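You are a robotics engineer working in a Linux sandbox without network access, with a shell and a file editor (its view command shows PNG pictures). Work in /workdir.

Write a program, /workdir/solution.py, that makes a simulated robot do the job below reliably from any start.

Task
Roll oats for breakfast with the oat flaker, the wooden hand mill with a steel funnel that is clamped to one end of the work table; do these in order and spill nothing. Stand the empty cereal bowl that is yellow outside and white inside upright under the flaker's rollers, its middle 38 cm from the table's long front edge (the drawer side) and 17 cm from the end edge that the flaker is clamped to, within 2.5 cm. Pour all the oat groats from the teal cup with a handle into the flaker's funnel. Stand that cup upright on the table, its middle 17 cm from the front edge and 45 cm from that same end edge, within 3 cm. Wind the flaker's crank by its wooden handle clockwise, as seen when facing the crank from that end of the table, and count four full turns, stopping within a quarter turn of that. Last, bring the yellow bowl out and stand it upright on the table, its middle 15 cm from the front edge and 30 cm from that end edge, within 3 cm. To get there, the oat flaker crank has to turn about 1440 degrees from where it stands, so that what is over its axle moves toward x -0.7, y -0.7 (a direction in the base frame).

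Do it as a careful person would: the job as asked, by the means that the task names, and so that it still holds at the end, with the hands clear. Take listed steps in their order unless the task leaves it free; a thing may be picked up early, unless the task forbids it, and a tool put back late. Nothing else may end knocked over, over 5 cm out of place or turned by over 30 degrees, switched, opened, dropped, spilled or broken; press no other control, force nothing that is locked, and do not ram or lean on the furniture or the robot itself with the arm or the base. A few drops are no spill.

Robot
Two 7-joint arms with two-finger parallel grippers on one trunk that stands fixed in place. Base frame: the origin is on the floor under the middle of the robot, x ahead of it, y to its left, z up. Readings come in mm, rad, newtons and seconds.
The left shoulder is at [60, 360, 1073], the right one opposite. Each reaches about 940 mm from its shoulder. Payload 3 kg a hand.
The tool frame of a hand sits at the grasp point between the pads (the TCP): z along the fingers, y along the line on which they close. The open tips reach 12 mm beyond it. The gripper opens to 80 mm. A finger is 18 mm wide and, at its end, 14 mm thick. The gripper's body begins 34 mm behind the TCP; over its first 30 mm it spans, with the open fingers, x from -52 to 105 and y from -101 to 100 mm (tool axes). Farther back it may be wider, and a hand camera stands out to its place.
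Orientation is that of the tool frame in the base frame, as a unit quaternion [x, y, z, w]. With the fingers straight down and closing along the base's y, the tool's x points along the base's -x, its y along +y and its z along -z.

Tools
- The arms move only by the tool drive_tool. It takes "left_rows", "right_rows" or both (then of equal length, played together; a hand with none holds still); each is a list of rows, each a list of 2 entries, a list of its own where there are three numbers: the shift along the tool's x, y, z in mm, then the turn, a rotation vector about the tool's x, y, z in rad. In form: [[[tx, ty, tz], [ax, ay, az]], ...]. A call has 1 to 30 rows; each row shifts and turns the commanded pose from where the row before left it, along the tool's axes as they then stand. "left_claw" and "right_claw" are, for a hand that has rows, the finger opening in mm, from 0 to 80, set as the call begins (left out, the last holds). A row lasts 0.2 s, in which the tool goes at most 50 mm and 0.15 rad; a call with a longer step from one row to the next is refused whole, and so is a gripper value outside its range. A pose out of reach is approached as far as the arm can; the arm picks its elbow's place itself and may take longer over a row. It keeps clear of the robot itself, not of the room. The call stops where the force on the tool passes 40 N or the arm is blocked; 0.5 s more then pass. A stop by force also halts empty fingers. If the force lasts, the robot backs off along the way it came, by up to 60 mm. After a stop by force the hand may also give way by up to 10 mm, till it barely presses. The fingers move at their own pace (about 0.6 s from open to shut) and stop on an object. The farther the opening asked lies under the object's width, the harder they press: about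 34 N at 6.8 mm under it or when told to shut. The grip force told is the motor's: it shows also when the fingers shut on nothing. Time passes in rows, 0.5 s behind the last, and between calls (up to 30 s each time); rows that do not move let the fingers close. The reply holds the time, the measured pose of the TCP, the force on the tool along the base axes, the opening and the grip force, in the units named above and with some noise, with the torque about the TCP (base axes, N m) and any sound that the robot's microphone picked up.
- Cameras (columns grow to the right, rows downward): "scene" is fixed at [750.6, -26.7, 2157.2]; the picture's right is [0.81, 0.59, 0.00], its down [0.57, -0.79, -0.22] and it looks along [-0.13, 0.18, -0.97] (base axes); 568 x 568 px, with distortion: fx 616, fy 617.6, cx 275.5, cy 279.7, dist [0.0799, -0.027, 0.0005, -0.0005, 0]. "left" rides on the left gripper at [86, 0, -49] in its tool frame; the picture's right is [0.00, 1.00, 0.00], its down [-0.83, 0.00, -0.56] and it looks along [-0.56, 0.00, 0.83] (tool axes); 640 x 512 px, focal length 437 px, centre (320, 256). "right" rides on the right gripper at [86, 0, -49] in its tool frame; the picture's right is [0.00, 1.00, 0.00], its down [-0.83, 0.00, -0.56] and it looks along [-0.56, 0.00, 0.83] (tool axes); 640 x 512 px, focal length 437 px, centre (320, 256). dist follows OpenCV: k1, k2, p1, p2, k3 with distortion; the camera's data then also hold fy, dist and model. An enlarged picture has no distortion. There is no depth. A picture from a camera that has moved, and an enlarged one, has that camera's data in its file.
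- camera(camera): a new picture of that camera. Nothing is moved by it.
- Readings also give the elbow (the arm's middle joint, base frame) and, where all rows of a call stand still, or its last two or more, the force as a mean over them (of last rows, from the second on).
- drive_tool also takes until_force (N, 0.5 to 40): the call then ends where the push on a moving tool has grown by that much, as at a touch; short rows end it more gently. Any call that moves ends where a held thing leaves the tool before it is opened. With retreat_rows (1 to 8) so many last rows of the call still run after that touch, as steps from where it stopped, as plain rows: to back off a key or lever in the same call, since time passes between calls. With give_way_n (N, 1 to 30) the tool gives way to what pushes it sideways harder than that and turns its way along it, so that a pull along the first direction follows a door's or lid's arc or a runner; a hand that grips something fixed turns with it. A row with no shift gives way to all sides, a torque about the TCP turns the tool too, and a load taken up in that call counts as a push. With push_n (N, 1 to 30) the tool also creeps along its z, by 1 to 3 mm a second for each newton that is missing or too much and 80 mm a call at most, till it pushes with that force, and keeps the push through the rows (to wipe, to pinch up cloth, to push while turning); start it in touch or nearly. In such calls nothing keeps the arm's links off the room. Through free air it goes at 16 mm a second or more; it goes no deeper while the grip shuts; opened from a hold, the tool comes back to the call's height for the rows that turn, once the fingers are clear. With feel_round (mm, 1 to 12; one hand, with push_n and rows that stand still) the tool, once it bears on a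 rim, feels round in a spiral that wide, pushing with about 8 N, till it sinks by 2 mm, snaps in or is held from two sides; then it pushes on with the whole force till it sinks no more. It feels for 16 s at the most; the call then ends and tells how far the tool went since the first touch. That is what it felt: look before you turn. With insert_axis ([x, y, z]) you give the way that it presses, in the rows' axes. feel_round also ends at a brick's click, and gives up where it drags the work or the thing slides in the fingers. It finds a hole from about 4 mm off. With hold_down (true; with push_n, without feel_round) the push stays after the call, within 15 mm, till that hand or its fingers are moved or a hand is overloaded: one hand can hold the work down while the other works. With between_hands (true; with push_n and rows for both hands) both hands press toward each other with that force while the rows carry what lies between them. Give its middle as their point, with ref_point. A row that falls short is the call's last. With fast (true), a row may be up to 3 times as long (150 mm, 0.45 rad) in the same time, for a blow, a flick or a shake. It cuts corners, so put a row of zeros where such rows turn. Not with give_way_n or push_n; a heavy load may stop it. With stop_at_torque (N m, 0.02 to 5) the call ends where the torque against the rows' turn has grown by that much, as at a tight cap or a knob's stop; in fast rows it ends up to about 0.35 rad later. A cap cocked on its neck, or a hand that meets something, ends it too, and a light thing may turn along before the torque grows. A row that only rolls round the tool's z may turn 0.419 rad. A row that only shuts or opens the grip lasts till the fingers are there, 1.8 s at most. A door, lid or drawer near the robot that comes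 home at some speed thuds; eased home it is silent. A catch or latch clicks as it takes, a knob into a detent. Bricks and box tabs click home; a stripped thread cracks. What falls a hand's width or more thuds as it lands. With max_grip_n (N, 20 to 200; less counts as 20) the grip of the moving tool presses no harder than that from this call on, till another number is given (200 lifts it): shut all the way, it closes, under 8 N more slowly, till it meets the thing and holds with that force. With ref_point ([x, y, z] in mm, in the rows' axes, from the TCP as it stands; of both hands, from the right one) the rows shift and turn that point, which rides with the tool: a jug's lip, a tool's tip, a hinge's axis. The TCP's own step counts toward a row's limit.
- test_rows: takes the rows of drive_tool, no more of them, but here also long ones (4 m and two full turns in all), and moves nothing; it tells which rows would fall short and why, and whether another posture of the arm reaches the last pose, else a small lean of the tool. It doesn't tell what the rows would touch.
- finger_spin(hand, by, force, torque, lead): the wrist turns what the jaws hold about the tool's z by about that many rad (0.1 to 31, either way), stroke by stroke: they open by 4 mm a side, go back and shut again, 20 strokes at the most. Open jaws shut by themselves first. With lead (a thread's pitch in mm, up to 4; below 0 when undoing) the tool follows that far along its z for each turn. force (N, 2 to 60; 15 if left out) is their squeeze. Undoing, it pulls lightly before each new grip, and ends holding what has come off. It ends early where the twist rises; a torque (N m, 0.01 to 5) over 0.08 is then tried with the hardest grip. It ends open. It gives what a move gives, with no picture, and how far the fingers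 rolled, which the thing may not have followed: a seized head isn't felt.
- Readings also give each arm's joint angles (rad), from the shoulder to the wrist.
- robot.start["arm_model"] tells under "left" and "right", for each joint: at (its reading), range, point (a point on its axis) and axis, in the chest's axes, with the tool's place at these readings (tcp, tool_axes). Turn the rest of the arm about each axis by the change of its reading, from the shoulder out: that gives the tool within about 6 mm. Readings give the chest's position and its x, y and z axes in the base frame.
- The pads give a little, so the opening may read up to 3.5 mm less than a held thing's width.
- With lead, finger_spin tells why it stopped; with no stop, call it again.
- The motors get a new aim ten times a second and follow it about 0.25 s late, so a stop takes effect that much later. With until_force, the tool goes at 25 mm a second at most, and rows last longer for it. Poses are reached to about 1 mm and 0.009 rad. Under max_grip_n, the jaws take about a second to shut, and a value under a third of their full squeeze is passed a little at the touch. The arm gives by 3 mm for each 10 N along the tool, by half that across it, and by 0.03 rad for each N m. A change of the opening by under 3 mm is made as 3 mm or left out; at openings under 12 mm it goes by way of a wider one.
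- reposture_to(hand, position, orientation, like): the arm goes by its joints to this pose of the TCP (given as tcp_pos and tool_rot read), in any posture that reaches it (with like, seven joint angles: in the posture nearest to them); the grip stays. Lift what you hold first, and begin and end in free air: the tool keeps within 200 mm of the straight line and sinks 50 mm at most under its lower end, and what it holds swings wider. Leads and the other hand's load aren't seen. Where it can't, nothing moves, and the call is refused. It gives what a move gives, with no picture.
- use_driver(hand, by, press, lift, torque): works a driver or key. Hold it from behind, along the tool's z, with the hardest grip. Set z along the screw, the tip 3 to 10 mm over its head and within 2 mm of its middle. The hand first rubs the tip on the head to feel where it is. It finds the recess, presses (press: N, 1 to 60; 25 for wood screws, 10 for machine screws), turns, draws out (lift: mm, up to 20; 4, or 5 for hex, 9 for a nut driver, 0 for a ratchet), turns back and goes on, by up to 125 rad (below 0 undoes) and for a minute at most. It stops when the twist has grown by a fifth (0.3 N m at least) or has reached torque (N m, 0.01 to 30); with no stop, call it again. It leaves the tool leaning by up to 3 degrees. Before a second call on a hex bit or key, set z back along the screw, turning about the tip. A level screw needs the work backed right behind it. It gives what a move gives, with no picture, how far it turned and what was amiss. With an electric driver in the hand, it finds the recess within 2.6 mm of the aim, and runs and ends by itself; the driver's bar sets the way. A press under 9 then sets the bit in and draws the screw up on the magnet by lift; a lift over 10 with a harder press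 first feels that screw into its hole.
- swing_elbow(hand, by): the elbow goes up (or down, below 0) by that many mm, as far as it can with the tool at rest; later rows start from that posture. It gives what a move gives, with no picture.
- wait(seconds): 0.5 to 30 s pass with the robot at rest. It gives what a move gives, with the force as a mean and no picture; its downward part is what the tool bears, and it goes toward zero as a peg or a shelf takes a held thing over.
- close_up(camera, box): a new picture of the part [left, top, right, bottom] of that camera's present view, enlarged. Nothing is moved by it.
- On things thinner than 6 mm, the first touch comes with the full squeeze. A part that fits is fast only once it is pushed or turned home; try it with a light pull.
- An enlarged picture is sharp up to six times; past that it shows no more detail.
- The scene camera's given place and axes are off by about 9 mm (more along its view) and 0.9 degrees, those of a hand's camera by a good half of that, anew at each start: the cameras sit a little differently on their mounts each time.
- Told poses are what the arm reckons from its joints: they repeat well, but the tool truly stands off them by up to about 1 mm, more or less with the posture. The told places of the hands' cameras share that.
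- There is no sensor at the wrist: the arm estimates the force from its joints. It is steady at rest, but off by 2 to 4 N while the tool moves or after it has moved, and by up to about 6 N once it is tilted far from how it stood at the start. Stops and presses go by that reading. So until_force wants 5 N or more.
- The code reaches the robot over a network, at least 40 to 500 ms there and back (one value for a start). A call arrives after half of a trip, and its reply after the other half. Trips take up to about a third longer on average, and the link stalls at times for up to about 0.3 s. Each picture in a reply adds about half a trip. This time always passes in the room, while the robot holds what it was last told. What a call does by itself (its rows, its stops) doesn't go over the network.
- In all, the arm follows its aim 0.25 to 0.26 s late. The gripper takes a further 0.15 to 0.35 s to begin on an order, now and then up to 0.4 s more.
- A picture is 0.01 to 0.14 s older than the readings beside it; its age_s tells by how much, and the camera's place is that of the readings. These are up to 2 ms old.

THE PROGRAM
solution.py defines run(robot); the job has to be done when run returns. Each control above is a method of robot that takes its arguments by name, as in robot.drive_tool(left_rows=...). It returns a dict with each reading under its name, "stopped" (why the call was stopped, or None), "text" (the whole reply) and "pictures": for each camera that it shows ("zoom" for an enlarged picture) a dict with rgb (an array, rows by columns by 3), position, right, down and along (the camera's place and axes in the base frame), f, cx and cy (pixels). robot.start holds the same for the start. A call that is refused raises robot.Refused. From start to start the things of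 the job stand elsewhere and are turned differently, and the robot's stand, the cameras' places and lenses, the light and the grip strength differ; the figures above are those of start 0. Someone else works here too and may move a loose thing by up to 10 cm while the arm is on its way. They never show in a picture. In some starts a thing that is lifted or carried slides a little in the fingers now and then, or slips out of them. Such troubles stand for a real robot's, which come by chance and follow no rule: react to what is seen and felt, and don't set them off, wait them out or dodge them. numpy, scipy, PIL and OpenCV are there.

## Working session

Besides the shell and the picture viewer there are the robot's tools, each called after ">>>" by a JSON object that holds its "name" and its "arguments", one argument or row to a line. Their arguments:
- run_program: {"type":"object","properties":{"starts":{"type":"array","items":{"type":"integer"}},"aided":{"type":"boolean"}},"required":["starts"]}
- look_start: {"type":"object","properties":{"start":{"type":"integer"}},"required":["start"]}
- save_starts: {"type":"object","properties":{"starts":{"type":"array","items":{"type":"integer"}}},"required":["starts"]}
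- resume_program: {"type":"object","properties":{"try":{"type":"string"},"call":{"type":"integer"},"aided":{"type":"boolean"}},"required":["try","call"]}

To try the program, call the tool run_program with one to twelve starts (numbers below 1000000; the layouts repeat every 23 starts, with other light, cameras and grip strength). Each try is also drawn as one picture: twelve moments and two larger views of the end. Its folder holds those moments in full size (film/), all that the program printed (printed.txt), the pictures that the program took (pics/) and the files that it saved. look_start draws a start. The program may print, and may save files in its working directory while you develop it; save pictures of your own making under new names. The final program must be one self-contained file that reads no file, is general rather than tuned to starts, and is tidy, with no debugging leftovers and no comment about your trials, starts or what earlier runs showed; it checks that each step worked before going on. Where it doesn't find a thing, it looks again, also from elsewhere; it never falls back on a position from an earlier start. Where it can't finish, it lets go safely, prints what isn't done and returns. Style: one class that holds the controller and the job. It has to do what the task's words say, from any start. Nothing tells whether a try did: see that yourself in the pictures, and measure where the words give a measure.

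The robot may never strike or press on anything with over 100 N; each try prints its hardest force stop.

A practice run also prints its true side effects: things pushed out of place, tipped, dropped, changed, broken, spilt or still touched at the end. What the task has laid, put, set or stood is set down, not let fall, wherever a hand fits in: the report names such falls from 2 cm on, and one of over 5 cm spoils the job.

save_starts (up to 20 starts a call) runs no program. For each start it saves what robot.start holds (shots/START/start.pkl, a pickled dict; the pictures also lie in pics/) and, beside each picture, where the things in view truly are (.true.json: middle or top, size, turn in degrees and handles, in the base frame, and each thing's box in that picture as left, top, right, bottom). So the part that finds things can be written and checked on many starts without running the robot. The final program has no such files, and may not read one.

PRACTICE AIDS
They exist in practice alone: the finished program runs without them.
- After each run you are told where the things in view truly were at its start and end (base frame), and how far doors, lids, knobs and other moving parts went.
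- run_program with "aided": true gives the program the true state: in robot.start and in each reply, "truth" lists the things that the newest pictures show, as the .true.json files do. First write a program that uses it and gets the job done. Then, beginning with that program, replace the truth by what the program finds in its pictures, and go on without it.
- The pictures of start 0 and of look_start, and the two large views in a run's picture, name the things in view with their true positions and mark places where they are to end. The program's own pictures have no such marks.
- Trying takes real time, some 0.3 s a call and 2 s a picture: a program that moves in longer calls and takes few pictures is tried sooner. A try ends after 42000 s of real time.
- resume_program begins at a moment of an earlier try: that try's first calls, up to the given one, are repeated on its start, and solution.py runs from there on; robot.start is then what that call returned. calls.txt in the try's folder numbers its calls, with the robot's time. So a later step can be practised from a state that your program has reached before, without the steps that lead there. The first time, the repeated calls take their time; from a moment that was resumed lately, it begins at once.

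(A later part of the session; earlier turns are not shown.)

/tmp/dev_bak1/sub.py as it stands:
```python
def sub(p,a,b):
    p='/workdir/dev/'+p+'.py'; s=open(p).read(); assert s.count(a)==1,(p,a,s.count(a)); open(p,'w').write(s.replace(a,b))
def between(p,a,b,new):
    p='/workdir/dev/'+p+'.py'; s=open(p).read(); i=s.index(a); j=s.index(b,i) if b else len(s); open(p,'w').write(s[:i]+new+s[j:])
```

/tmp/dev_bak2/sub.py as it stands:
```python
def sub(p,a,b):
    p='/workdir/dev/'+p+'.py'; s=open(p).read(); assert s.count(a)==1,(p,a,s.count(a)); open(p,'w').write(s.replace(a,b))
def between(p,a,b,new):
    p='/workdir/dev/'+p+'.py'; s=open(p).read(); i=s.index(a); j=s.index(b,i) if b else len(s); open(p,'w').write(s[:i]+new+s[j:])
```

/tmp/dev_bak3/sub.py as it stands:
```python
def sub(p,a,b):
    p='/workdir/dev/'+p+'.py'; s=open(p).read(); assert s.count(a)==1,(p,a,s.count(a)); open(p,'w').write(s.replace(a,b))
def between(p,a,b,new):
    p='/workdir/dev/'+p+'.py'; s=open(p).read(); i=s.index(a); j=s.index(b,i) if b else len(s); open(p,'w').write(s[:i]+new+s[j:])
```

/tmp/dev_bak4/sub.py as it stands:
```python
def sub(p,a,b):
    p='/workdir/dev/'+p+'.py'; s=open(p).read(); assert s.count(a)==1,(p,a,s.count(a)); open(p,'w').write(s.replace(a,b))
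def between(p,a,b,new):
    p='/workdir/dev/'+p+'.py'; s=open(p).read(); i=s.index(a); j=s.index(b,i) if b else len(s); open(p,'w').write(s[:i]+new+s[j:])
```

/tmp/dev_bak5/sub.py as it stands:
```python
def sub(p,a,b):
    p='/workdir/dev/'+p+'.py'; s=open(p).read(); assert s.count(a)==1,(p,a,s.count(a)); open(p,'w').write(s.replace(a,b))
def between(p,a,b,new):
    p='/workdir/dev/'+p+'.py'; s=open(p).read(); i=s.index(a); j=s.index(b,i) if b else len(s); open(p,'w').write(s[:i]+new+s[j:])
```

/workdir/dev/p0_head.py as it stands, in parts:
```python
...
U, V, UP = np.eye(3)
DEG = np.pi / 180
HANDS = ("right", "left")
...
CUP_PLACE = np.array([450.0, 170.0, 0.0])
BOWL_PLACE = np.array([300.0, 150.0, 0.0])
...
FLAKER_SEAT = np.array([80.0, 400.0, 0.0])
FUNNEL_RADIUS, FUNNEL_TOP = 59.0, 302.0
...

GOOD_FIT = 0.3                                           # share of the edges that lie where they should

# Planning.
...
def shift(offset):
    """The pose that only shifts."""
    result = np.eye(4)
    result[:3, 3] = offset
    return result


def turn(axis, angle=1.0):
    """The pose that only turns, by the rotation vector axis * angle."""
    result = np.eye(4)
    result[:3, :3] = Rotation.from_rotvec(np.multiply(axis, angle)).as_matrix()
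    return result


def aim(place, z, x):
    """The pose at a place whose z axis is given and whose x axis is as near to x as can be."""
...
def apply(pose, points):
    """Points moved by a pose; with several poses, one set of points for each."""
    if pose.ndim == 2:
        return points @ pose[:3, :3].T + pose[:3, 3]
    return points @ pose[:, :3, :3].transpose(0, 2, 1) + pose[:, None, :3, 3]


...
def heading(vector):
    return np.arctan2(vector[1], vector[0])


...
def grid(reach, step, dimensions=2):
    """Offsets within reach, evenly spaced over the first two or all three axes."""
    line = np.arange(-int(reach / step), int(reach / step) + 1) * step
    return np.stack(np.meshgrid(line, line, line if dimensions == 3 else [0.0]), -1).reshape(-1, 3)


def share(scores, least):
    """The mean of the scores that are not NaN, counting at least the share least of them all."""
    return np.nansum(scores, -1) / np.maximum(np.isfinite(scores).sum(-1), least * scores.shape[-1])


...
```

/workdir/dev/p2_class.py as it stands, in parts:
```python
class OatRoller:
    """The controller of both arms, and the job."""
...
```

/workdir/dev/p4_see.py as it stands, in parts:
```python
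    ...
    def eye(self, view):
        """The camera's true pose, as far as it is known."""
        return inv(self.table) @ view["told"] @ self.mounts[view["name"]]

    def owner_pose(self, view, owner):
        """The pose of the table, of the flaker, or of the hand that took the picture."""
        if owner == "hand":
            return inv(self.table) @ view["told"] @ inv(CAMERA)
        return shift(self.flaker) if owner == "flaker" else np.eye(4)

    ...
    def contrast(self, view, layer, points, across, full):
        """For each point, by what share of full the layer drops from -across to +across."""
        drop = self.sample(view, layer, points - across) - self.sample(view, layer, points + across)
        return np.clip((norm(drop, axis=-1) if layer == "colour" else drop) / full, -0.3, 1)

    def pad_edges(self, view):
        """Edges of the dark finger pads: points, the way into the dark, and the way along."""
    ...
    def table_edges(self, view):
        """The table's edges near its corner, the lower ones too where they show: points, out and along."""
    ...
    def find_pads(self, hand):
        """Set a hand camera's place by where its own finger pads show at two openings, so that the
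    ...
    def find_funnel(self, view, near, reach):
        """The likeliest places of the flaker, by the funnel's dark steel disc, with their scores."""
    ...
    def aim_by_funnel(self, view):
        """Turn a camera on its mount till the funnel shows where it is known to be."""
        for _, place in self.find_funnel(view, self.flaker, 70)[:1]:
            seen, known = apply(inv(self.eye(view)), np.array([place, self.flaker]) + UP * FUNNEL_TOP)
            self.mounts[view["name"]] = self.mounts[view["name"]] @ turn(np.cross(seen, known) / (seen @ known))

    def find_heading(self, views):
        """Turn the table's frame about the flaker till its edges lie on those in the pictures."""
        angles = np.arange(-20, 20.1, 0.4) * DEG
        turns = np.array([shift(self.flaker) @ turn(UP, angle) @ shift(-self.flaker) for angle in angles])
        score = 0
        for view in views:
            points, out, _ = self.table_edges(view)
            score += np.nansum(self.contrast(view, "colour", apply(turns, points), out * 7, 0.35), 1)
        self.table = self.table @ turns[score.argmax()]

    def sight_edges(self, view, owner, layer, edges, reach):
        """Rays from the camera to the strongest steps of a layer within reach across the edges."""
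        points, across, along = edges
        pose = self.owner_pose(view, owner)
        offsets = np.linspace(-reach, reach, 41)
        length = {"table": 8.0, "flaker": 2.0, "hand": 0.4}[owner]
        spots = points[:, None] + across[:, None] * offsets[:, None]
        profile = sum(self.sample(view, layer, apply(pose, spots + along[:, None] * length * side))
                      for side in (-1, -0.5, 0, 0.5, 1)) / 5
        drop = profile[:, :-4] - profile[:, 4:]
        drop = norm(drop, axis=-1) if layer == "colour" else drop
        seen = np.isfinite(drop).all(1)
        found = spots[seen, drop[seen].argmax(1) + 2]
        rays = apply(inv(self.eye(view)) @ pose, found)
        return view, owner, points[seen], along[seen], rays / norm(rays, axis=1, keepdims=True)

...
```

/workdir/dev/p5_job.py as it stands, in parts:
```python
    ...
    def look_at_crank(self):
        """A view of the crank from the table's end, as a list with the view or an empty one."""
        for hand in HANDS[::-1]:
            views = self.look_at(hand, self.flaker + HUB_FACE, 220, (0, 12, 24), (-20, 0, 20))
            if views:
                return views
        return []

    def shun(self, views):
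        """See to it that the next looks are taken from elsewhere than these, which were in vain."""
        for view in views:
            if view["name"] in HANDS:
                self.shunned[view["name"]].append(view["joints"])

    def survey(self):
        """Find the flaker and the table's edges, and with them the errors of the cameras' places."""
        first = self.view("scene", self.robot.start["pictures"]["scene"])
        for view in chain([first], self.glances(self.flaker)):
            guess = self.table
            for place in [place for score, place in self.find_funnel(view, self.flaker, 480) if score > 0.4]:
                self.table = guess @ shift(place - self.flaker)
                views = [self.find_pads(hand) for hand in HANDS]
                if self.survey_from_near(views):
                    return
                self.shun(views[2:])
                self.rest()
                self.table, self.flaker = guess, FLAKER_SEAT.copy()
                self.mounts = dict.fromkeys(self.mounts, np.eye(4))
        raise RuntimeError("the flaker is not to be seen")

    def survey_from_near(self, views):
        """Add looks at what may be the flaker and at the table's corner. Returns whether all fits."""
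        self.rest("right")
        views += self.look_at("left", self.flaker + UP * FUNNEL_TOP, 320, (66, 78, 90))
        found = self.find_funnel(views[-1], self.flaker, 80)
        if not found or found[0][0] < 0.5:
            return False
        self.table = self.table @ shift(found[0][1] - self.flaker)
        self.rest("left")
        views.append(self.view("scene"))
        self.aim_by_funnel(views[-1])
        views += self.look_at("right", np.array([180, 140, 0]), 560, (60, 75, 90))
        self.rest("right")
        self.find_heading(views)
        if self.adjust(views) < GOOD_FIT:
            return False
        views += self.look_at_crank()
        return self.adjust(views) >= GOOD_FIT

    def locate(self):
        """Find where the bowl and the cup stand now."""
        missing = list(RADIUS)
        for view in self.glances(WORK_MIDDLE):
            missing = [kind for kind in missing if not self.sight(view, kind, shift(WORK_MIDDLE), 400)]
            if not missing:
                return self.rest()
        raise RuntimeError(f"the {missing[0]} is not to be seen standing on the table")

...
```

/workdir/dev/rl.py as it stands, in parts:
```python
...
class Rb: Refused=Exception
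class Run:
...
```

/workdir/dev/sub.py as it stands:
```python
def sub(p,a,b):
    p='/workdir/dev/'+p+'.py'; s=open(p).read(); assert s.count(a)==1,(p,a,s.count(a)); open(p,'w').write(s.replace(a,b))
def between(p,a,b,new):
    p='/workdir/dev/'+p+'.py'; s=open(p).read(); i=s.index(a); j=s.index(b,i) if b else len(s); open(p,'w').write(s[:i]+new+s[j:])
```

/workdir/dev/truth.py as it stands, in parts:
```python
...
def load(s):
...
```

>>> {"name": "run_program", "arguments": {
  "starts": [216,1001,1002,1003,1004,1005,1006,1007,1008,1009,1010,1011],
  "aided": true
}}

```text
start 216: the program ran to its end; ended at 34 s after 24 calls; force stops 0; side effects: none; picture: runs/028_start216/film.png
truly, at the start (base frame, mm): cereal bowl middle [377.0, -23.0, 930.0], turned -135.0 degrees; work table top [1188.0, -438.0, 900.0], turned -45.0 degrees; groat scoop middle [587.0, -70.0, 935.0], turned -135.0 degrees; oat flaker hopper middle [573.0, 177.0, 1171.0], turned -135.0 degrees; oat flaker crank middle [475.0, 273.0, 1014.0], turned to 0.0 degrees (shut 0.0, open 360.0)
truly, at the end (base frame, mm): cereal bowl middle [377.0, -23.0, 930.0], turned -135.0 degrees; work table top [1188.0, -438.0, 900.0], turned -45.0 degrees; groat scoop middle [587.0, -70.0, 935.0], turned -135.0 degrees; oat flaker hopper middle [573.0, 177.0, 1171.0], turned -135.0 degrees; oat flaker crank middle [475.0, 273.0, 1014.0], turned to 0.0 degrees (shut 0.0, open 360.0)
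truly, parts that move: oat flaker crank turns from 0 (shut) to 360 (open) degrees: 0 at the start, 0 to 0 on the way, 0 at the end
['TABLE ERR [ 2.6  0.4 -1.1] 0.20 FLAKER ERR [ 1.1 -0.1 -1.1]']

start 1001: the program ran to its end; ended at 32 s after 25 calls; force stops 0; side effects: none; picture: runs/028_start1001/film.png
truly, at the start (base frame, mm): cereal bowl middle [562.0, -78.0, 930.0], turned 46.0 degrees; work table top [1329.0, -438.0, 900.0], turned -45.0 degrees; groat scoop middle [672.0, -280.0, 935.0], turned -135.0 degrees; oat flaker hopper middle [714.0, 177.0, 1171.0], turned -135.0 degrees; oat flaker crank middle [616.0, 273.0, 1014.0], turned to 0.0 degrees (shut 0.0, open 360.0)
truly, at the end (base frame, mm): cereal bowl middle [562.0, -78.0, 930.0], turned 46.0 degrees; groat scoop middle [672.0, -280.0, 935.0], turned -135.0 degrees; oat flaker hopper middle [714.0, 177.0, 1171.0], turned -135.0 degrees; oat flaker crank middle [616.0, 273.0, 1014.0], turned to 0.0 degrees (shut 0.0, open 360.0)
truly, parts that move: oat flaker crank turns from 0 (shut) to 360 (open) degrees: 0 at the start, 0 to 0 on the way, 0 at the end
['TABLE ERR [ 0.4  0.9 -0.4] 0.17 FLAKER ERR [-1.7 -0.6 -0.4]']

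start 1002: the program ran to its end; ended at 36 s after 24 calls; force stops 0; side effects: none; picture: runs/028_start1002/film.png
truly, at the start (base frame, mm): cereal bowl middle [502.0, -99.0, 930.0], turned 144.0 degrees; work table top [1188.0, -438.0, 900.0], turned -45.0 degrees; groat scoop middle [703.0, -408.0, 935.0], turned -135.0 degrees; oat flaker hopper middle [573.0, 177.0, 1171.0], turned -135.0 degrees; oat flaker crank middle [475.0, 273.0, 1014.0], turned to 0.0 degrees (shut 0.0, open 360.0)
truly, at the end (base frame, mm): cereal bowl middle [502.0, -99.0, 930.0], turned 144.0 degrees; groat scoop middle [703.0, -408.0, 935.0], turned -135.0 degrees; oat flaker hopper middle [573.0, 177.0, 1171.0], turned -135.0 degrees; oat flaker crank middle [475.0, 273.0, 1014.0], turned to 0.0 degrees (shut 0.0, open 360.0)
truly, parts that move: oat flaker crank turns from 0 (shut) to 360 (open) degrees: 0 at the start, 0 to 0 on the way, 0 at the end
['TABLE ERR [ 0.6 -0.  -0.7] 0.27 FLAKER ERR [-1.7 -1.  -0.7]']

start 1003: the program ran to its end; ended at 42 s after 26 calls; force stops 0; side effects: none; picture: runs/028_start1003/film.png
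truly, at the start (base frame, mm): cereal bowl middle [655.0, 109.0, 930.0], turned 153.0 degrees; work table top [1329.0, -297.0, 900.0], turned -45.0 degrees; groat scoop middle [794.0, 17.0, 935.0], turned -135.0 degrees; oat flaker hopper middle [714.0, 318.0, 1171.0], turned -135.0 degrees; oat flaker crank middle [616.0, 414.0, 1014.0], turned to 0.0 degrees (shut 0.0, open 360.0)
truly, at the end (base frame, mm): cereal bowl middle [655.0, 109.0, 930.0], turned 153.0 degrees; groat scoop middle [794.0, 17.0, 935.0], turned -135.0 degrees; oat flaker hopper middle [714.0, 318.0, 1171.0], turned -135.0 degrees; oat flaker crank middle [616.0, 414.0, 1014.0], turned to 0.0 degrees (shut 0.0, open 360.0)
truly, parts that move: oat flaker crank turns from 0 (shut) to 360 (open) degrees: 0 at the start, 0 to 0 on the way, 0 at the end
['TABLE ERR [ 0.  -0.1 -0.5] 0.04 FLAKER ERR [-1.5 -0.8 -0.5]']

start 1004: the program ran to its end; ended at 35 s after 24 calls; force stops 0; side effects: none; picture: runs/028_start1004/film.png
truly, at the start (base frame, mm): cereal bowl middle [337.0, -57.0, 930.0], turned 31.0 degrees; work table top [1117.0, -509.0, 900.0], turned -45.0 degrees; groat scoop middle [589.0, -128.0, 935.0], turned -135.0 degrees; oat flaker hopper middle [502.0, 106.0, 1171.0], turned -135.0 degrees; oat flaker crank middle [404.0, 202.0, 1014.0], turned to 0.0 degrees (shut 0.0, open 360.0)
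truly, at the end (base frame, mm): cereal bowl middle [337.0, -57.0, 930.0], turned 31.0 degrees; work table top [1117.0, -509.0, 900.0], turned -45.0 degrees; groat scoop middle [589.0, -128.0, 935.0], turned -135.0 degrees; oat flaker hopper middle [502.0, 106.0, 1171.0], turned -135.0 degrees; oat flaker crank middle [404.0, 202.0, 1014.0], turned to 0.0 degrees (shut 0.0, open 360.0)
truly, parts that move: oat flaker crank turns from 0 (shut) to 360 (open) degrees: 0 at the start, 0 to 0 on the way, 0 at the end
['TABLE ERR [ 0.3 -1.9 -0.3] -0.02 FLAKER ERR [ 0.6 -3.1 -0.3]']

start 1005: the program ran to its end; ended at 34 s after 24 calls; force stops 0; side effects: none; picture: runs/028_start1005/film.png
truly, at the start (base frame, mm): cereal bowl middle [578.0, 23.0, 930.0], turned 150.0 degrees; work table top [1259.0, -367.0, 900.0], turned -45.0 degrees; groat scoop middle [735.0, -245.0, 935.0], turned -135.0 degrees; oat flaker hopper middle [643.0, 248.0, 1171.0], turned -135.0 degrees; oat flaker crank middle [546.0, 344.0, 1014.0], turned to 0.0 degrees (shut 0.0, open 360.0)
truly, at the end (base frame, mm): cereal bowl middle [578.0, 23.0, 930.0], turned 150.0 degrees; groat scoop middle [735.0, -245.0, 935.0], turned -135.0 degrees; oat flaker hopper middle [643.0, 248.0, 1171.0], turned -135.0 degrees; oat flaker crank middle [546.0, 344.0, 1014.0], turned to 0.0 degrees (shut 0.0, open 360.0)
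truly, parts that move: oat flaker crank turns from 0 (shut) to 360 (open) degrees: 0 at the start, 0 to 0 on the way, 0 at the end
['TABLE ERR [ 0.7 -1.4 -0.8] 0.33 FLAKER ERR [-2.2 -1.9 -0.8]']

start 1006: the program ran to its end; ended at 30 s after 24 calls; force stops 0; side effects: none; picture: runs/028_start1006/film.png
truly, at the start (base frame, mm): cereal bowl middle [506.0, -126.0, 930.0], turned 131.0 degrees; work table top [1188.0, -438.0, 900.0], turned -45.0 degrees; groat scoop middle [611.0, -232.0, 935.0], turned -135.0 degrees; oat flaker hopper middle [573.0, 177.0, 1171.0], turned -135.0 degrees; oat flaker crank middle [475.0, 273.0, 1014.0], turned to 0.0 degrees (shut 0.0, open 360.0)
truly, at the end (base frame, mm): cereal bowl middle [506.0, -126.0, 930.0], turned 131.0 degrees; groat scoop middle [611.0, -232.0, 935.0], turned -135.0 degrees; oat flaker hopper middle [573.0, 177.0, 1171.0], turned -135.0 degrees; oat flaker crank middle [475.0, 273.0, 1014.0], turned to 0.0 degrees (shut 0.0, open 360.0)
truly, parts that move: oat flaker crank turns from 0 (shut) to 360 (open) degrees: 0 at the start, 0 to 0 on the way, 0 at the end
['TABLE ERR [ 0.1 -1.9 -0.3] 0.06 FLAKER ERR [-0.8 -3.3 -0.3]']

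start 1007: the program ran to its end; ended at 34 s after 24 calls; force stops 0; side effects: none; picture: runs/028_start1007/film.png
truly, at the start (base frame, mm): cereal bowl middle [548.0, -8.0, 930.0], turned -59.0 degrees; work table top [1329.0, -368.0, 900.0], turned -45.0 degrees; groat scoop middle [716.0, -260.0, 935.0], turned -135.0 degrees; oat flaker hopper middle [714.0, 247.0, 1171.0], turned -135.0 degrees; oat flaker crank middle [616.0, 344.0, 1014.0], turned to 0.0 degrees (shut 0.0, open 360.0)
truly, at the end (base frame, mm): cereal bowl middle [548.0, -8.0, 930.0], turned -59.0 degrees; groat scoop middle [716.0, -260.0, 935.0], turned -135.0 degrees; oat flaker hopper middle [714.0, 247.0, 1171.0], turned -135.0 degrees; oat flaker crank middle [616.0, 344.0, 1014.0], turned to 0.0 degrees (shut 0.0, open 360.0)
truly, parts that move: oat flaker crank turns from 0 (shut) to 360 (open) degrees: 0 at the start, 0 to 0 on the way, 0 at the end
['TABLE ERR [ 0.6  1.3 -0.2] 0.13 FLAKER ERR [-0.9 -0.4 -0.2]']

start 1008: the program ran to its end; ended at 33 s after 24 calls; force stops 0; side effects: none; picture: runs/028_start1008/film.png
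truly, at the start (base frame, mm): cereal bowl middle [588.0, -80.0, 930.0], turned -127.0 degrees; work table top [1329.0, -438.0, 900.0], turned -45.0 degrees; groat scoop middle [856.0, -302.0, 935.0], turned -135.0 degrees; oat flaker hopper middle [714.0, 177.0, 1171.0], turned -135.0 degrees; oat flaker crank middle [616.0, 273.0, 1014.0], turned to 0.0 degrees (shut 0.0, open 360.0)
truly, at the end (base frame, mm): cereal bowl middle [588.0, -80.0, 930.0], turned -127.0 degrees; groat scoop middle [856.0, -302.0, 935.0], turned -135.0 degrees; oat flaker hopper middle [714.0, 177.0, 1171.0], turned -135.0 degrees; oat flaker crank middle [616.0, 273.0, 1014.0], turned to 0.0 degrees (shut 0.0, open 360.0)
truly, parts that move: oat flaker crank turns from 0 (shut) to 360 (open) degrees: 0 at the start, 0 to 0 on the way, 0 at the end
['TABLE ERR [ 1.1  0.8 -0.5] 0.11 FLAKER ERR [-0.5 -1.7 -0.5]']

start 1009: the program ran to its end; ended at 32 s after 25 calls; force stops 0; side effects: none; picture: runs/028_start1009/film.png
truly, at the start (base frame, mm): cereal bowl middle [611.0, -58.0, 930.0], turned 139.0 degrees; work table top [1329.0, -368.0, 900.0], turned -45.0 degrees; groat scoop middle [835.0, -275.0, 935.0], turned -135.0 degrees; oat flaker hopper middle [714.0, 247.0, 1171.0], turned -135.0 degrees; oat flaker crank middle [616.0, 344.0, 1014.0], turned to 0.0 degrees (shut 0.0, open 360.0)
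truly, at the end (base frame, mm): cereal bowl middle [611.0, -58.0, 930.0], turned 139.0 degrees; groat scoop middle [835.0, -275.0, 935.0], turned -135.0 degrees; oat flaker hopper middle [714.0, 247.0, 1171.0], turned -135.0 degrees; oat flaker crank middle [616.0, 344.0, 1014.0], turned to 0.0 degrees (shut 0.0, open 360.0)
truly, parts that move: oat flaker crank turns from 0 (shut) to 360 (open) degrees: 0 at the start, 0 to 0 on the way, 0 at the end
['TABLE ERR [ 1.3  1.9 -0.4] 0.22 FLAKER ERR [-1.1  1.7 -0.4]']

start 1010: the program ran to its end; ended at 32 s after 24 calls; force stops 0; side effects: none; picture: runs/028_start1010/film.png
truly, at the start (base frame, mm): cereal bowl middle [532.0, -44.0, 930.0], turned 128.0 degrees; work table top [1259.0, -438.0, 900.0], turned -45.0 degrees; groat scoop middle [811.0, -285.0, 935.0], turned -135.0 degrees; oat flaker hopper middle [643.0, 177.0, 1171.0], turned -135.0 degrees; oat flaker crank middle [546.0, 273.0, 1014.0], turned to 0.0 degrees (shut 0.0, open 360.0)
truly, at the end (base frame, mm): cereal bowl middle [532.0, -44.0, 930.0], turned 128.0 degrees; groat scoop middle [811.0, -285.0, 935.0], turned -135.0 degrees; oat flaker hopper middle [643.0, 177.0, 1171.0], turned -135.0 degrees; oat flaker crank middle [546.0, 273.0, 1014.0], turned to 0.0 degrees (shut 0.0, open 360.0)
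truly, parts that move: oat flaker crank turns from 0 (shut) to 360 (open) degrees: 0 at the start, 0 to 0 on the way, 0 at the end
['TABLE ERR [ 0.2  1.8 -0.2] 0.14 FLAKER ERR [-0.9  0.3 -0.2]']

start 1011: the program ran to its end; ended at 31 s after 23 calls; force stops 0; side effects: none; picture: runs/028_start1011/film.png
truly, at the start (base frame, mm): cereal bowl middle [585.0, -176.0, 930.0], turned -131.0 degrees; work table top [1259.0, -509.0, 900.0], turned -45.0 degrees; groat scoop middle [731.0, -106.0, 935.0], turned -135.0 degrees; oat flaker hopper middle [643.0, 106.0, 1171.0], turned -135.0 degrees; oat flaker crank middle [546.0, 202.0, 1014.0], turned to 0.0 degrees (shut 0.0, open 360.0)
truly, at the end (base frame, mm): cereal bowl middle [585.0, -176.0, 930.0], turned -131.0 degrees; groat scoop middle [731.0, -106.0, 935.0], turned -135.0 degrees; oat flaker hopper middle [643.0, 106.0, 1171.0], turned -135.0 degrees; oat flaker crank middle [546.0, 202.0, 1014.0], turned to 0.0 degrees (shut 0.0, open 360.0)
truly, parts that move: oat flaker crank turns from 0 (shut) to 360 (open) degrees: 0 at the start, 0 to 0 on the way, 0 at the end
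['TABLE ERR [ 0.   2.4 -0.3] 0.15 FLAKER ERR [-1.4  0.2 -0.3]']
```

```bash
cd /workdir; for d in runs/028_*; do grep "adjust 6" $d/dev.txt | sed "s/[()']//g; s/, /,/g" | cut -c1-220 | cut -d' ' -f5-13 ; done; grep pads runs/028_start216/dev.txt;  grep mounts runs/028_start216/dev.txt
```

```text
0.73 {right,table: 0.73,155,right,hand: 1.0,48,left,table: 0.89,142,left,hand: 1.0,72,left,flaker: 0.95,64,scene,table: 0.85,41,scene,flaker: 0.97,40}
0.89 {right,table: 0.89,122,right,hand: 0.9,48,left,table: 0.94,102,left,hand: 1.0,72,left,flaker: 0.95,64,scene,table: 1.0,47,scene,flaker: 1.0,40}
0.77 {right,table: 0.97,135,right,hand: 1.0,48,left,table: 0.77,158,left,hand: 1.0,72,left,flaker: 0.81,64,scene,table: 1.0,43,scene,flaker: 1.0,40}
0.89 {right,table: 0.91,95,right,hand: 0.96,48,left,table: 0.89,91,left,hand: 0.99,72,left,flaker: 0.91,64,scene,table: 0.89,38,scene,flaker: 1.0,40}
0.84 {right,table: 0.97,136,right,hand: 1.0,48,left,table: 0.94,90,left,hand: 1.0,72,left,flaker: 0.84,64,scene,table: 0.91,45,scene,flaker: 1.0,40}
0.74 {right,table: 0.9,117,right,hand: 1.0,48,left,table: 0.94,93,left,hand: 0.97,72,left,flaker: 0.89,64,scene,table: 0.74,38,scene,flaker: 1.0,40}
0.86 {right,table: 0.92,155,right,hand: 1.0,48,left,table: 0.93,149,left,hand: 0.99,72,left,flaker: 0.86,64,scene,table: 0.99,73,scene,flaker: 1.0,40}
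0.86 {right,table: 0.86,157,right,hand: 1.0,48,left,table: 0.92,134,left,hand: 1.0,72,left,flaker: 0.97,64,scene,table: 0.95,43,scene,flaker: 1.0,40}
0.93 {right,table: 0.98,155,right,hand: 1.0,48,left,table: 0.96,180,left,hand: 0.99,72,left,flaker: 0.97,64,scene,table: 0.96,47,scene,flaker: 0.93,40}
0.90 {right,table: 0.9,155,right,hand: 1.0,48,left,table: 0.91,120,left,hand: 0.99,72,left,flaker: 0.95,64,scene,table: 1.0,73,scene,flaker: 1.0,40}
0.83 {right,table: 0.85,154,right,hand: 1.0,48,left,table: 0.94,115,left,hand: 1.0,72,left,flaker: 0.83,64,scene,table: 0.98,42,scene,flaker: 0.97,40}
0.82 {right,table: 0.86,99,right,hand: 1.0,40,left,table: 0.91,98,left,hand: 1.0,72,left,flaker: 0.84,64,scene,table: 0.91,34,scene,flaker: 0.82,40}
#5 t5 pads right [ 3.2 -0.1 20.7]
#10 t11 pads left [0.5 2.1 7. ]
#24 t33 mounts {'scene': array([ 8. , -1.8,  6.7,  0.1,  0.8,  0.2]), 'right': array([ 2.7, -0.3, 21.4, -0.4,  0.1, -0.3]), 'left': array([0.3, 2.1, 5.8, 0.1, 0.2, 0.1])}
```

>>> {"name": "save_starts", "arguments": {
  "starts": [2000,2001,2002,2003,2004,2005,2006,2007,2008,2009,2010,2011,2012,2013,2014,2015,2016,2017,2018,2019]
}}

```text
shots/2000: start.pkl, pics/000_scene.true.json, pics/000_right.true.json, pics/000_left.true.json
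shots/2001: start.pkl, pics/000_scene.true.json, pics/000_right.true.json, pics/000_left.true.json
shots/2002: start.pkl, pics/000_scene.true.json, pics/000_right.true.json, pics/000_left.true.json
shots/2003: start.pkl, pics/000_scene.true.json, pics/000_right.true.json, pics/000_left.true.json
shots/2004: start.pkl, pics/000_scene.true.json, pics/000_right.true.json, pics/000_left.true.json
shots/2005: start.pkl, pics/000_scene.true.json, pics/000_right.true.json, pics/000_left.true.json
shots/2006: start.pkl, pics/000_scene.true.json, pics/000_right.true.json, pics/000_left.true.json
shots/2007: start.pkl, pics/000_scene.true.json, pics/000_right.true.json, pics/000_left.true.json
shots/2008: start.pkl, pics/000_scene.true.json, pics/000_right.true.json, pics/000_left.true.json
shots/2009: start.pkl, pics/000_scene.true.json, pics/000_right.true.json, pics/000_left.true.json
shots/2010: start.pkl, pics/000_scene.true.json, pics/000_right.true.json, pics/000_left.true.json
shots/2011: start.pkl, pics/000_scene.true.json, pics/000_right.true.json, pics/000_left.true.json
shots/2012: start.pkl, pics/000_scene.true.json, pics/000_right.true.json, pics/000_left.true.json
shots/2013: start.pkl, pics/000_scene.true.json, pics/000_right.true.json, pics/000_left.true.json
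shots/2014: start.pkl, pics/000_scene.true.json, pics/000_right.true.json, pics/000_left.true.json
shots/2015: start.pkl, pics/000_scene.true.json, pics/000_right.true.json, pics/000_left.true.json
shots/2016: start.pkl, pics/000_scene.true.json, pics/000_right.true.json, pics/000_left.true.json
shots/2017: start.pkl, pics/000_scene.true.json, pics/000_right.true.json, pics/000_left.true.json
shots/2018: start.pkl, pics/000_scene.true.json, pics/000_right.true.json, pics/000_left.true.json
shots/2019: start.pkl, pics/000_scene.true.json, pics/000_right.true.json, pics/000_left.true.json
```

```bash
cd /workdir; cat > dev/rsurvey.py <<'EOF'
# offline replay of the survey with extra camera errors: rsurvey.py SIGMA REPEATS runs...
exec(open('/workdir/dev/rl.py').read())
class Rep(OatRoller):
    def view(s,name,picture=None):
        i=s.queue[name].pop(0); sn=s.R.snaps[i]; s.state=dict(sn['self']['state'])
        p=dict(sn['picture']); rgb=np.array(Image.open(sn['file']).convert('RGB')); D=s.D[name]
        if name=='scene':
            T=aim(p['position'],np.array(p['along']),np.array(p['right']))@D
            p.update(position=T[:3,3],right=T[:3,0],along=T[:3,2])
        else:
            K=np.array([[p['f'],0,p['cx']-.5],[0,p['f'],p['cy']-.5],[0,0,1]])
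            rgb=cv2.warpPerspective(rgb,K@D[:3,:3]@inv(K),rgb.shape[1::-1],flags=cv2.INTER_CUBIC,borderMode=cv2.BORDER_REPLICATE)
        g,b,n=s.P[name]
        if b>0.2: rgb=cv2.GaussianBlur(rgb,(0,0),b)
        rgb=np.clip(rgb*g+s.rng.normal(0,n,rgb.shape),0,255)
        return super().view(name,dict(p,rgb=rgb))
    def set_fingers(s,*a): pass
    def rest(s,*a): pass
    def look_at(s,hand,*a): return [s.view(hand)]
    def glances(s,t): return iter(())
    def adjust(s,v):
        r=super().adjust(v); s.q.append(r); return r
def one(R,sig,seed,photo=0):
    r=Rb(); r.start=dict(R.start,pictures={'scene':None}); o=Rep(r); o.R=R; o.q=[]; rng=o.rng=np.random.default_rng(seed)
    o.queue={n:[i for i,s in enumerate(R.snaps) if s['name']==n] for n in o.mounts}
    o.D={n:(shift(rng.normal(0,sig,3)*[5,5,10])@turn(rng.normal(0,sig*.52*DEG,3)) if n=='scene' else turn(rng.normal(0,sig*.31*DEG,3))) for n in o.mounts}
    o.P={n:(np.exp(rng.normal(0,.2*photo)+rng.normal(0,.05*photo,3)),abs(rng.normal(0,.8*photo)),abs(rng.normal(0,4*photo))) for n in o.mounts}
    try: o.survey(); ok=True
    except (RuntimeError,IndexError) as e: ok=False
    E=inv(R.T)@o.table
    err=max(norm(apply(E,p)-p) for p in (BOWL_PLACE,CUP_PLACE,FLAKER_SEAT))
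    return o,ok,err,E
if __name__=='__main__':
    sig,rep=float(sys.argv[1]),int(sys.argv[2]); photo=float(os.environ.get('PH',0)); rows=[]
    for pat in sys.argv[3:]:
      for d in sorted(glob.glob('/workdir/runs/'+pat+'*')):
        R=Run(d); st=int(d.split('start')[-1])
        for k in range(rep):
            o,ok,err,E=one(R,sig,st*100+k,photo); rows.append((ok,err,min(o.q,default=0)))
            if not ok or err>6 or min(o.q)<0.65: print(d[-13:],k,ok,'err %.1f'%err,'head %.1f'%(heading(E[:,0])/DEG),np.round(o.q,2).tolist(),{' '.join(a):b[0] for a,b in getattr(o,'fits',{}).items() if b[0]<.7},flush=True)
    rows=np.array(rows,float); print('n',len(rows),'ok',rows[:,0].sum(),'err>6',((rows[:,1]>6)&(rows[:,0]>0)).sum(),'median err %.1f'%np.median(rows[:,1]))
EOF
export OMP_NUM_THREADS=1; (time python dev/rsurvey.py 2 4 028 > /tmp/s1.txt 2>&1) 2>&1 | grep real & PH=1 python dev/rsurvey.py 1 4 028 > /tmp/s2.txt 2>&1; wait; cat /tmp/s1.txt /tmp/s2.txt
```

```text
real	2m36.861s
028_start1004 2 True err 8.3 head -0.5 [0.78, 0.79] {}
028_start1005 0 True err 28.0 head -2.7 [0.62, 0.62] {'right table': 0.63, 'left flaker': 0.62}
028_start1006 0 True err 15.5 head -1.2 [0.62, 0.72] {}
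028_start1008 1 True err 2.2 head 0.1 [0.63, 0.86] {}
/028_start216 0 True err 2.1 head 0.0 [0.62, 0.69] {'left flaker': 0.69}
n 48 ok 48.0 err>6 3 median err 2.4
028_start1003 1 True err 0.7 head -0.0 [0.52, 0.75] {}
028_start1009 3 True err 4.0 head 0.3 [0.54, 0.8] {}
n 48 ok 48.0 err>6 0 median err 2.3
```

```bash
cd /workdir && cat > /tmp/ed.py <<'EOF'
exec(open('/workdir/dev/sub.py').read())
between('p4_see','    def find_heading(self, views):','    def sight_edges(','''    def find_heading(self, views):
        """Turn the table's frame about the flaker to where its edges lie on those in the pictures:
        adjust from each of the likeliest headings and keep the best fit, which is returned."""
        angles = np.arange(-20, 20.1, 0.4) * DEG
        turns = np.array([shift(self.flaker) @ turn(UP, angle) @ shift(-self.flaker) for angle in angles])
        score = 0
        for view in views:
            points, out, _ = self.table_edges(view)
            score += np.nansum(self.contrast(view, "colour", apply(turns, points), out * 7, 0.35), 1)
        table, flaker, mounts, results = self.table, self.flaker, self.mounts, []
        for _ in range(4):
            self.table, self.flaker, self.mounts = table @ turns[score.argmax()], flaker, dict(mounts)
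            results.append((self.adjust(views), self.table, self.flaker, self.mounts))
            score[np.abs(angles - angles[score.argmax()]) < 1.5 * DEG] = -np.inf
        fit, self.table, self.flaker, self.mounts = max(results, key=lambda result: result[0])
        return fit

''')
sub('p5_job','''        self.find_heading(views)
        if self.adjust(views) < GOOD_FIT:
''','''        if self.find_heading(views) < GOOD_FIT:
''')
EOF
python /tmp/ed.py; sed -i 's/or min(o.q)<0.65/or o.q[-1]<0.65 or max(o.q[:-1])<.62/' dev/rsurvey.py
export OMP_NUM_THREADS=1; (time python dev/rsurvey.py 2 4 028 > /tmp/s1.txt 2>&1) 2>&1 | grep real & python dev/rsurvey.py 3 4 028 > /tmp/s2.txt 2>&1; wait; cat /tmp/s1.txt /tmp/s2.txt
```

```text
real	4m39.636s
028_start1004 2 True err 8.3 head -0.5 [0.78, 0.78, 0.49, 0.78, 0.79] {}
028_start1006 0 True err 15.5 head -1.2 [0.62, 0.58, 0.46, 0.56, 0.72] {}
n 48 ok 48.0 err>6 2 median err 2.4
028_start1002 1 False err 82.7 head 0.0 [] {}
028_start1004 2 True err 12.0 head -0.7 [0.74, 0.51, 0.78, 0.57, 0.72] {}
028_start1004 3 True err 10.6 head -0.7 [0.68, 0.68, 0.6, 0.71, 0.56] {'right table': 0.56}
028_start1005 1 True err 7.6 head 1.0 [0.71, 0.54, 0.53, 0.69, 0.72] {}
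028_start1006 0 True err 10.1 head -0.8 [0.52, 0.59, 0.53, 0.65, 0.78] {}
028_start1006 1 True err 6.9 head -0.8 [0.58, 0.55, 0.56, 0.67, 0.67] {'right table': 0.67}
028_start1006 3 True err 12.5 head -0.7 [0.64, 0.53, 0.54, 0.53, 0.67] {'left table': 0.67}
028_start1007 2 False err 77.3 head 0.0 [] {}
028_start1008 2 False err 89.1 head 0.0 [] {}
028_start1010 1 False err 49.3 head 0.0 [] {}
028_start1011 2 True err 10.0 head 1.0 [0.79, 0.71, 0.43, 0.55, 0.82] {}
n 48 ok 44.0 err>6 7 median err 3.1
```

```bash
cd /workdir && cat > /tmp/ed.py <<'EOF'
exec(open('/workdir/dev/sub.py').read())
between('p5_job','    def survey(self):','    def locate(self):','''    def survey(self):
        """Find the flaker and the table's edges, and with them the errors of the cameras' places.
        A doubtful fit is tried again; as poor pictures may be the cause, less is asked each time."""
        first = self.view("scene", self.robot.start["pictures"]["scene"])
        for attempt, view in enumerate(chain([first], self.glances(self.flaker))):
            guess = self.table
            for place in [place for score, place in self.find_funnel(view, self.flaker, 480) if score > 0.4]:
                self.table = guess @ shift(place - self.flaker)
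                views = [self.find_pads(hand) for hand in HANDS]
                if self.survey_from_near(views) > max(GOOD_FIT - 0.06 * attempt, POOR_FIT):
                    return
                self.shun(views[2:])
                self.rest()
                self.table, self.flaker = guess, FLAKER_SEAT.copy()
                self.mounts = dict.fromkeys(self.mounts, np.eye(4))
        raise RuntimeError("the flaker and the table's edges are not to be made out")

    def survey_from_near(self, views):
        """Add looks at what may be the flaker and at the table's corner. Returns how well all fits."""
        self.rest("right")
        views += self.look_at("left", self.flaker + UP * FUNNEL_TOP, 320, (66, 78, 90))
        found = self.find_funnel(views[-1], self.flaker, 100)
        if not found or found[0][0] < 0.5:
            return 0
        self.table = self.table @ shift(found[0][1] - self.flaker)
        self.rest("left")
        views.append(self.view("scene"))
        self.aim_by_funnel(views[-1])
        views += self.look_at("right", np.array([180, 140, 0]), 560, (60, 75, 90))
        self.rest("right")
        if self.find_heading(views) < POOR_FIT:
            return 0
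        views += self.look_at_crank()
        return self.adjust(views)

''')
sub('p0_head','''GOOD_FIT = 0.3                                           # share of the edges that lie where they should
''','''# Seeing: the shares of a thing's edges that lie where they should.
GOOD_FIT, POOR_FIT = 0.68, 0.44
''')
sub('p4_see','self.find_funnel(view, self.flaker, 70)[:1]','self.find_funnel(view, self.flaker, 100)[:1]')
EOF
python /tmp/ed.py; cat shots/2000/pics/000_scene.true.json | head -c 900; cat > dev/screen.py <<'EOF'
# camera properties of saved starts
exec(open('/workdir/dev/rl.py').read())
def props(st):
    d=pickle.load(open(f'/workdir/shots/{st}/start.pkl','rb')); r=Rb(); r.start=d; o=OatRoller(r); out={}
    for n in ('scene','right','left'):
        rgb=np.asarray(d['pictures'][n]['rgb'],np.float32); g=rgb.mean(2)
        out[n+' light']=np.log(np.median(g)); out[n+' clip']=(rgb.min(2)>250).mean()
        m=rgb.reshape(-1,3).mean(0); out[n+' rb']=np.log(m[0]/m[2]); out[n+' g']=np.log(m[1]**2/m[0]/m[2])
        a,b=(cv2.GaussianBlur(g,(0,0),s) for s in (1,2.5))
        out[n+' noise']=np.log(np.percentile(cv2.blur(np.abs(g-a),(9,9))[(a>25)&(a<235)],3))
        ga,gb=(np.hypot(*np.gradient(x)) for x in (cv2.GaussianBlur(g,(0,0),.6),b))
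        out[n+' sharp']=np.log(np.percentile(ga,99.5)/np.percentile(gb,99.5))
        if n!='scene':
            v=o.view(n,d['pictures'][n]); off=grid(26,1.6,3); p,ac,_=o.pad_edges(v); T=o.owner_pose(v,'hand')
            c=o.contrast(v,'pads',apply(T,p)-(off@o.eye(v)[:3,:3].T)[:,None],ac@T[:3,:3].T*1.6,.6).reshape(-1,2,12)
            s=share(c[:,:,:7],.7).min(1)*(1+share(c[:,:,7:],1).mean(1))/2
            for k,x in zip('xyz',off[s.argmax()]): out[n+' '+k]=x
            out[n+' padq']=s.max()
    P=d['pictures']['scene']; out['f']=P['f']
    return out
cache=pickle.load(open('/tmp/screen.pkl','rb')) if os.path.exists('/tmp/screen.pkl') else {}
for st in map(int,os.listdir('/workdir/shots')):
    if st not in cache: cache[st]=props(st)
pickle.dump(cache,open('/tmp/screen.pkl','wb'))
S=sorted(cache); 
for k in cache[S[0]]:
    x=np.array([cache[s][k] for s in S]); i=np.argsort(x)
    print('%-12s mean %.2f sd %.2f'%(k,x.mean(),x.std()),'low',' '.join('%d:%.2f'%(S[j],x[j]) for j in i[:3]),'high',' '.join('%d:%.2f'%(S[j],x[j]) for j in i[::-1][:3]))
EOF
```

```text
{"time_s": 0.0, "things": [{"name": "cereal bowl", "centre": [585.0, -176.0, 930.0], "size": [144.0, 137.0, 59.0], "yaw": -131.0, "tilt": 0, "foot_top_z": [900.0, 959.0], "box": [208, 353, 284, 432]}, {"name": "work table", "top": [1259.0, -509.0, 900.0], "size": [1800.0, 740.0], "yaw": -45.0}, {"name": "groat scoop", "centre": [732.0, -106.0, 935.0], "size": [115.0, 68.0, 70.0], "yaw": -135.0, "tilt": 0, "foot_top_z": [900.0, 970.0], "box": [302, 385, 361, 426]}, {"name": "oat flaker hopper", "centre": [643.0, 106.0, 1171.0], "size": [120.0, 114.0, 61.0], "yaw": -135.0, "tilt": 0, "foot_top_z": [1140.0, 1202.0], "box": [333, 217, 409, 291]}, {"name": "oat flaker crank", "centre": [546.0, 202.0, 1014.0], "handles":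 [[530.0, 220.0, 975.0]], "moves": "turns", "axis": [0.71, -0.71, 0.0], "pivot": [561.0, 188.0, 1075.0], "now": 0.0, "shut_open": [0.0, 360.0], "box": [324, 186, 350, 215]}]}
```

>>> {"name": "save_starts", "arguments": {
  "starts": [2020,2021,2022,2023,2024,2025,2026,2027,2028,2029,2030,2031,2032,2033,2034,2035,2036,2037,2038,2039]
}}

```text
shots/2020: start.pkl, pics/000_scene.true.json, pics/000_right.true.json, pics/000_left.true.json
shots/2021: start.pkl, pics/000_scene.true.json, pics/000_right.true.json, pics/000_left.true.json
shots/2022: start.pkl, pics/000_scene.true.json, pics/000_right.true.json, pics/000_left.true.json
shots/2023: start.pkl, pics/000_scene.true.json, pics/000_right.true.json, pics/000_left.true.json
shots/2024: start.pkl, pics/000_scene.true.json, pics/000_right.true.json, pics/000_left.true.json
shots/2025: start.pkl, pics/000_scene.true.json, pics/000_right.true.json, pics/000_left.true.json
shots/2026: start.pkl, pics/000_scene.true.json, pics/000_right.true.json, pics/000_left.true.json
shots/2027: start.pkl, pics/000_scene.true.json, pics/000_right.true.json, pics/000_left.true.json
shots/2028: start.pkl, pics/000_scene.true.json, pics/000_right.true.json, pics/000_left.true.json
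shots/2029: start.pkl, pics/000_scene.true.json, pics/000_right.true.json, pics/000_left.true.json
shots/2030: start.pkl, pics/000_scene.true.json, pics/000_right.true.json, pics/000_left.true.json
shots/2031: start.pkl, pics/000_scene.true.json, pics/000_right.true.json, pics/000_left.true.json
shots/2032: start.pkl, pics/000_scene.true.json, pics/000_right.true.json, pics/000_left.true.json
shots/2033: start.pkl, pics/000_scene.true.json, pics/000_right.true.json, pics/000_left.true.json
shots/2034: start.pkl, pics/000_scene.true.json, pics/000_right.true.json, pics/000_left.true.json
shots/2035: start.pkl, pics/000_scene.true.json, pics/000_right.true.json, pics/000_left.true.json
shots/2036: start.pkl, pics/000_scene.true.json, pics/000_right.true.json, pics/000_left.true.json
shots/2037: start.pkl, pics/000_scene.true.json, pics/000_right.true.json, pics/000_left.true.json
shots/2038: start.pkl, pics/000_scene.true.json, pics/000_right.true.json, pics/000_left.true.json
shots/2039: start.pkl, pics/000_scene.true.json, pics/000_right.true.json, pics/000_left.true.json
```

>>> {"name": "save_starts", "arguments": {
  "starts": [2040,2041,2042,2043,2044,2045,2046,2047,2048,2049,2050,2051,2052,2053,2054,2055,2056,2057,2058,2059]
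}}

```text
shots/2040: start.pkl, pics/000_scene.true.json, pics/000_right.true.json, pics/000_left.true.json
shots/2041: start.pkl, pics/000_scene.true.json, pics/000_right.true.json, pics/000_left.true.json
shots/2042: start.pkl, pics/000_scene.true.json, pics/000_right.true.json, pics/000_left.true.json
shots/2043: start.pkl, pics/000_scene.true.json, pics/000_right.true.json, pics/000_left.true.json
shots/2044: start.pkl, pics/000_scene.true.json, pics/000_right.true.json, pics/000_left.true.json
shots/2045: start.pkl, pics/000_scene.true.json, pics/000_right.true.json, pics/000_left.true.json
shots/2046: start.pkl, pics/000_scene.true.json, pics/000_right.true.json, pics/000_left.true.json
shots/2047: start.pkl, pics/000_scene.true.json, pics/000_right.true.json, pics/000_left.true.json
shots/2048: start.pkl, pics/000_scene.true.json, pics/000_right.true.json, pics/000_left.true.json
shots/2049: start.pkl, pics/000_scene.true.json, pics/000_right.true.json, pics/000_left.true.json
shots/2050: start.pkl, pics/000_scene.true.json, pics/000_right.true.json, pics/000_left.true.json
shots/2051: start.pkl, pics/000_scene.true.json, pics/000_right.true.json, pics/000_left.true.json
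shots/2052: start.pkl, pics/000_scene.true.json, pics/000_right.true.json, pics/000_left.true.json
shots/2053: start.pkl, pics/000_scene.true.json, pics/000_right.true.json, pics/000_left.true.json
shots/2054: start.pkl, pics/000_scene.true.json, pics/000_right.true.json, pics/000_left.true.json
shots/2055: start.pkl, pics/000_scene.true.json, pics/000_right.true.json, pics/000_left.true.json
shots/2056: start.pkl, pics/000_scene.true.json, pics/000_right.true.json, pics/000_left.true.json
shots/2057: start.pkl, pics/000_scene.true.json, pics/000_right.true.json, pics/000_left.true.json
shots/2058: start.pkl, pics/000_scene.true.json, pics/000_right.true.json, pics/000_left.true.json
shots/2059: start.pkl, pics/000_scene.true.json, pics/000_right.true.json, pics/000_left.true.json
```

>>> {"name": "save_starts", "arguments": {
  "starts": [2060,2061,2062,2063,2064,2065,2066,2067,2068,2069,2070,2071,2072,2073,2074,2075,2076,2077,2078,2079]
}}

```text
shots/2060: start.pkl, pics/000_scene.true.json, pics/000_right.true.json, pics/000_left.true.json
shots/2061: start.pkl, pics/000_scene.true.json, pics/000_right.true.json, pics/000_left.true.json
shots/2062: start.pkl, pics/000_scene.true.json, pics/000_right.true.json, pics/000_left.true.json
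shots/2063: start.pkl, pics/000_scene.true.json, pics/000_right.true.json, pics/000_left.true.json
shots/2064: start.pkl, pics/000_scene.true.json, pics/000_right.true.json, pics/000_left.true.json
shots/2065: start.pkl, pics/000_scene.true.json, pics/000_right.true.json, pics/000_left.true.json
shots/2066: start.pkl, pics/000_scene.true.json, pics/000_right.true.json, pics/000_left.true.json
shots/2067: start.pkl, pics/000_scene.true.json, pics/000_right.true.json, pics/000_left.true.json
shots/2068: start.pkl, pics/000_scene.true.json, pics/000_right.true.json, pics/000_left.true.json
shots/2069: start.pkl, pics/000_scene.true.json, pics/000_right.true.json, pics/000_left.true.json
shots/2070: start.pkl, pics/000_scene.true.json, pics/000_right.true.json, pics/000_left.true.json
shots/2071: start.pkl, pics/000_scene.true.json, pics/000_right.true.json, pics/000_left.true.json
shots/2072: start.pkl, pics/000_scene.true.json, pics/000_right.true.json, pics/000_left.true.json
shots/2073: start.pkl, pics/000_scene.true.json, pics/000_right.true.json, pics/000_left.true.json
shots/2074: start.pkl, pics/000_scene.true.json, pics/000_right.true.json, pics/000_left.true.json
shots/2075: start.pkl, pics/000_scene.true.json, pics/000_right.true.json, pics/000_left.true.json
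shots/2076: start.pkl, pics/000_scene.true.json, pics/000_right.true.json, pics/000_left.true.json
shots/2077: start.pkl, pics/000_scene.true.json, pics/000_right.true.json, pics/000_left.true.json
shots/2078: start.pkl, pics/000_scene.true.json, pics/000_right.true.json, pics/000_left.true.json
shots/2079: start.pkl, pics/000_scene.true.json, pics/000_right.true.json, pics/000_left.true.json
```

>>> {"name": "save_starts", "arguments": {
  "starts": [2080,2081,2082,2083,2084,2085,2086,2087,2088,2089,2090,2091,2092,2093,2094,2095,2096,2097,2098,2099]
}}

```text
shots/2080: start.pkl, pics/000_scene.true.json, pics/000_right.true.json, pics/000_left.true.json
shots/2081: start.pkl, pics/000_scene.true.json, pics/000_right.true.json, pics/000_left.true.json
shots/2082: start.pkl, pics/000_scene.true.json, pics/000_right.true.json, pics/000_left.true.json
shots/2083: start.pkl, pics/000_scene.true.json, pics/000_right.true.json, pics/000_left.true.json
shots/2084: start.pkl, pics/000_scene.true.json, pics/000_right.true.json, pics/000_left.true.json
shots/2085: start.pkl, pics/000_scene.true.json, pics/000_right.true.json, pics/000_left.true.json
shots/2086: start.pkl, pics/000_scene.true.json, pics/000_right.true.json, pics/000_left.true.json
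shots/2087: start.pkl, pics/000_scene.true.json, pics/000_right.true.json, pics/000_left.true.json
shots/2088: start.pkl, pics/000_scene.true.json, pics/000_right.true.json, pics/000_left.true.json
shots/2089: start.pkl, pics/000_scene.true.json, pics/000_right.true.json, pics/000_left.true.json
shots/2090: start.pkl, pics/000_scene.true.json, pics/000_right.true.json, pics/000_left.true.json
shots/2091: start.pkl, pics/000_scene.true.json, pics/000_right.true.json, pics/000_left.true.json
shots/2092: start.pkl, pics/000_scene.true.json, pics/000_right.true.json, pics/000_left.true.json
shots/2093: start.pkl, pics/000_scene.true.json, pics/000_right.true.json, pics/000_left.true.json
shots/2094: start.pkl, pics/000_scene.true.json, pics/000_right.true.json, pics/000_left.true.json
shots/2095: start.pkl, pics/000_scene.true.json, pics/000_right.true.json, pics/000_left.true.json
shots/2096: start.pkl, pics/000_scene.true.json, pics/000_right.true.json, pics/000_left.true.json
shots/2097: start.pkl, pics/000_scene.true.json, pics/000_right.true.json, pics/000_left.true.json
shots/2098: start.pkl, pics/000_scene.true.json, pics/000_right.true.json, pics/000_left.true.json
shots/2099: start.pkl, pics/000_scene.true.json, pics/000_right.true.json, pics/000_left.true.json
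```

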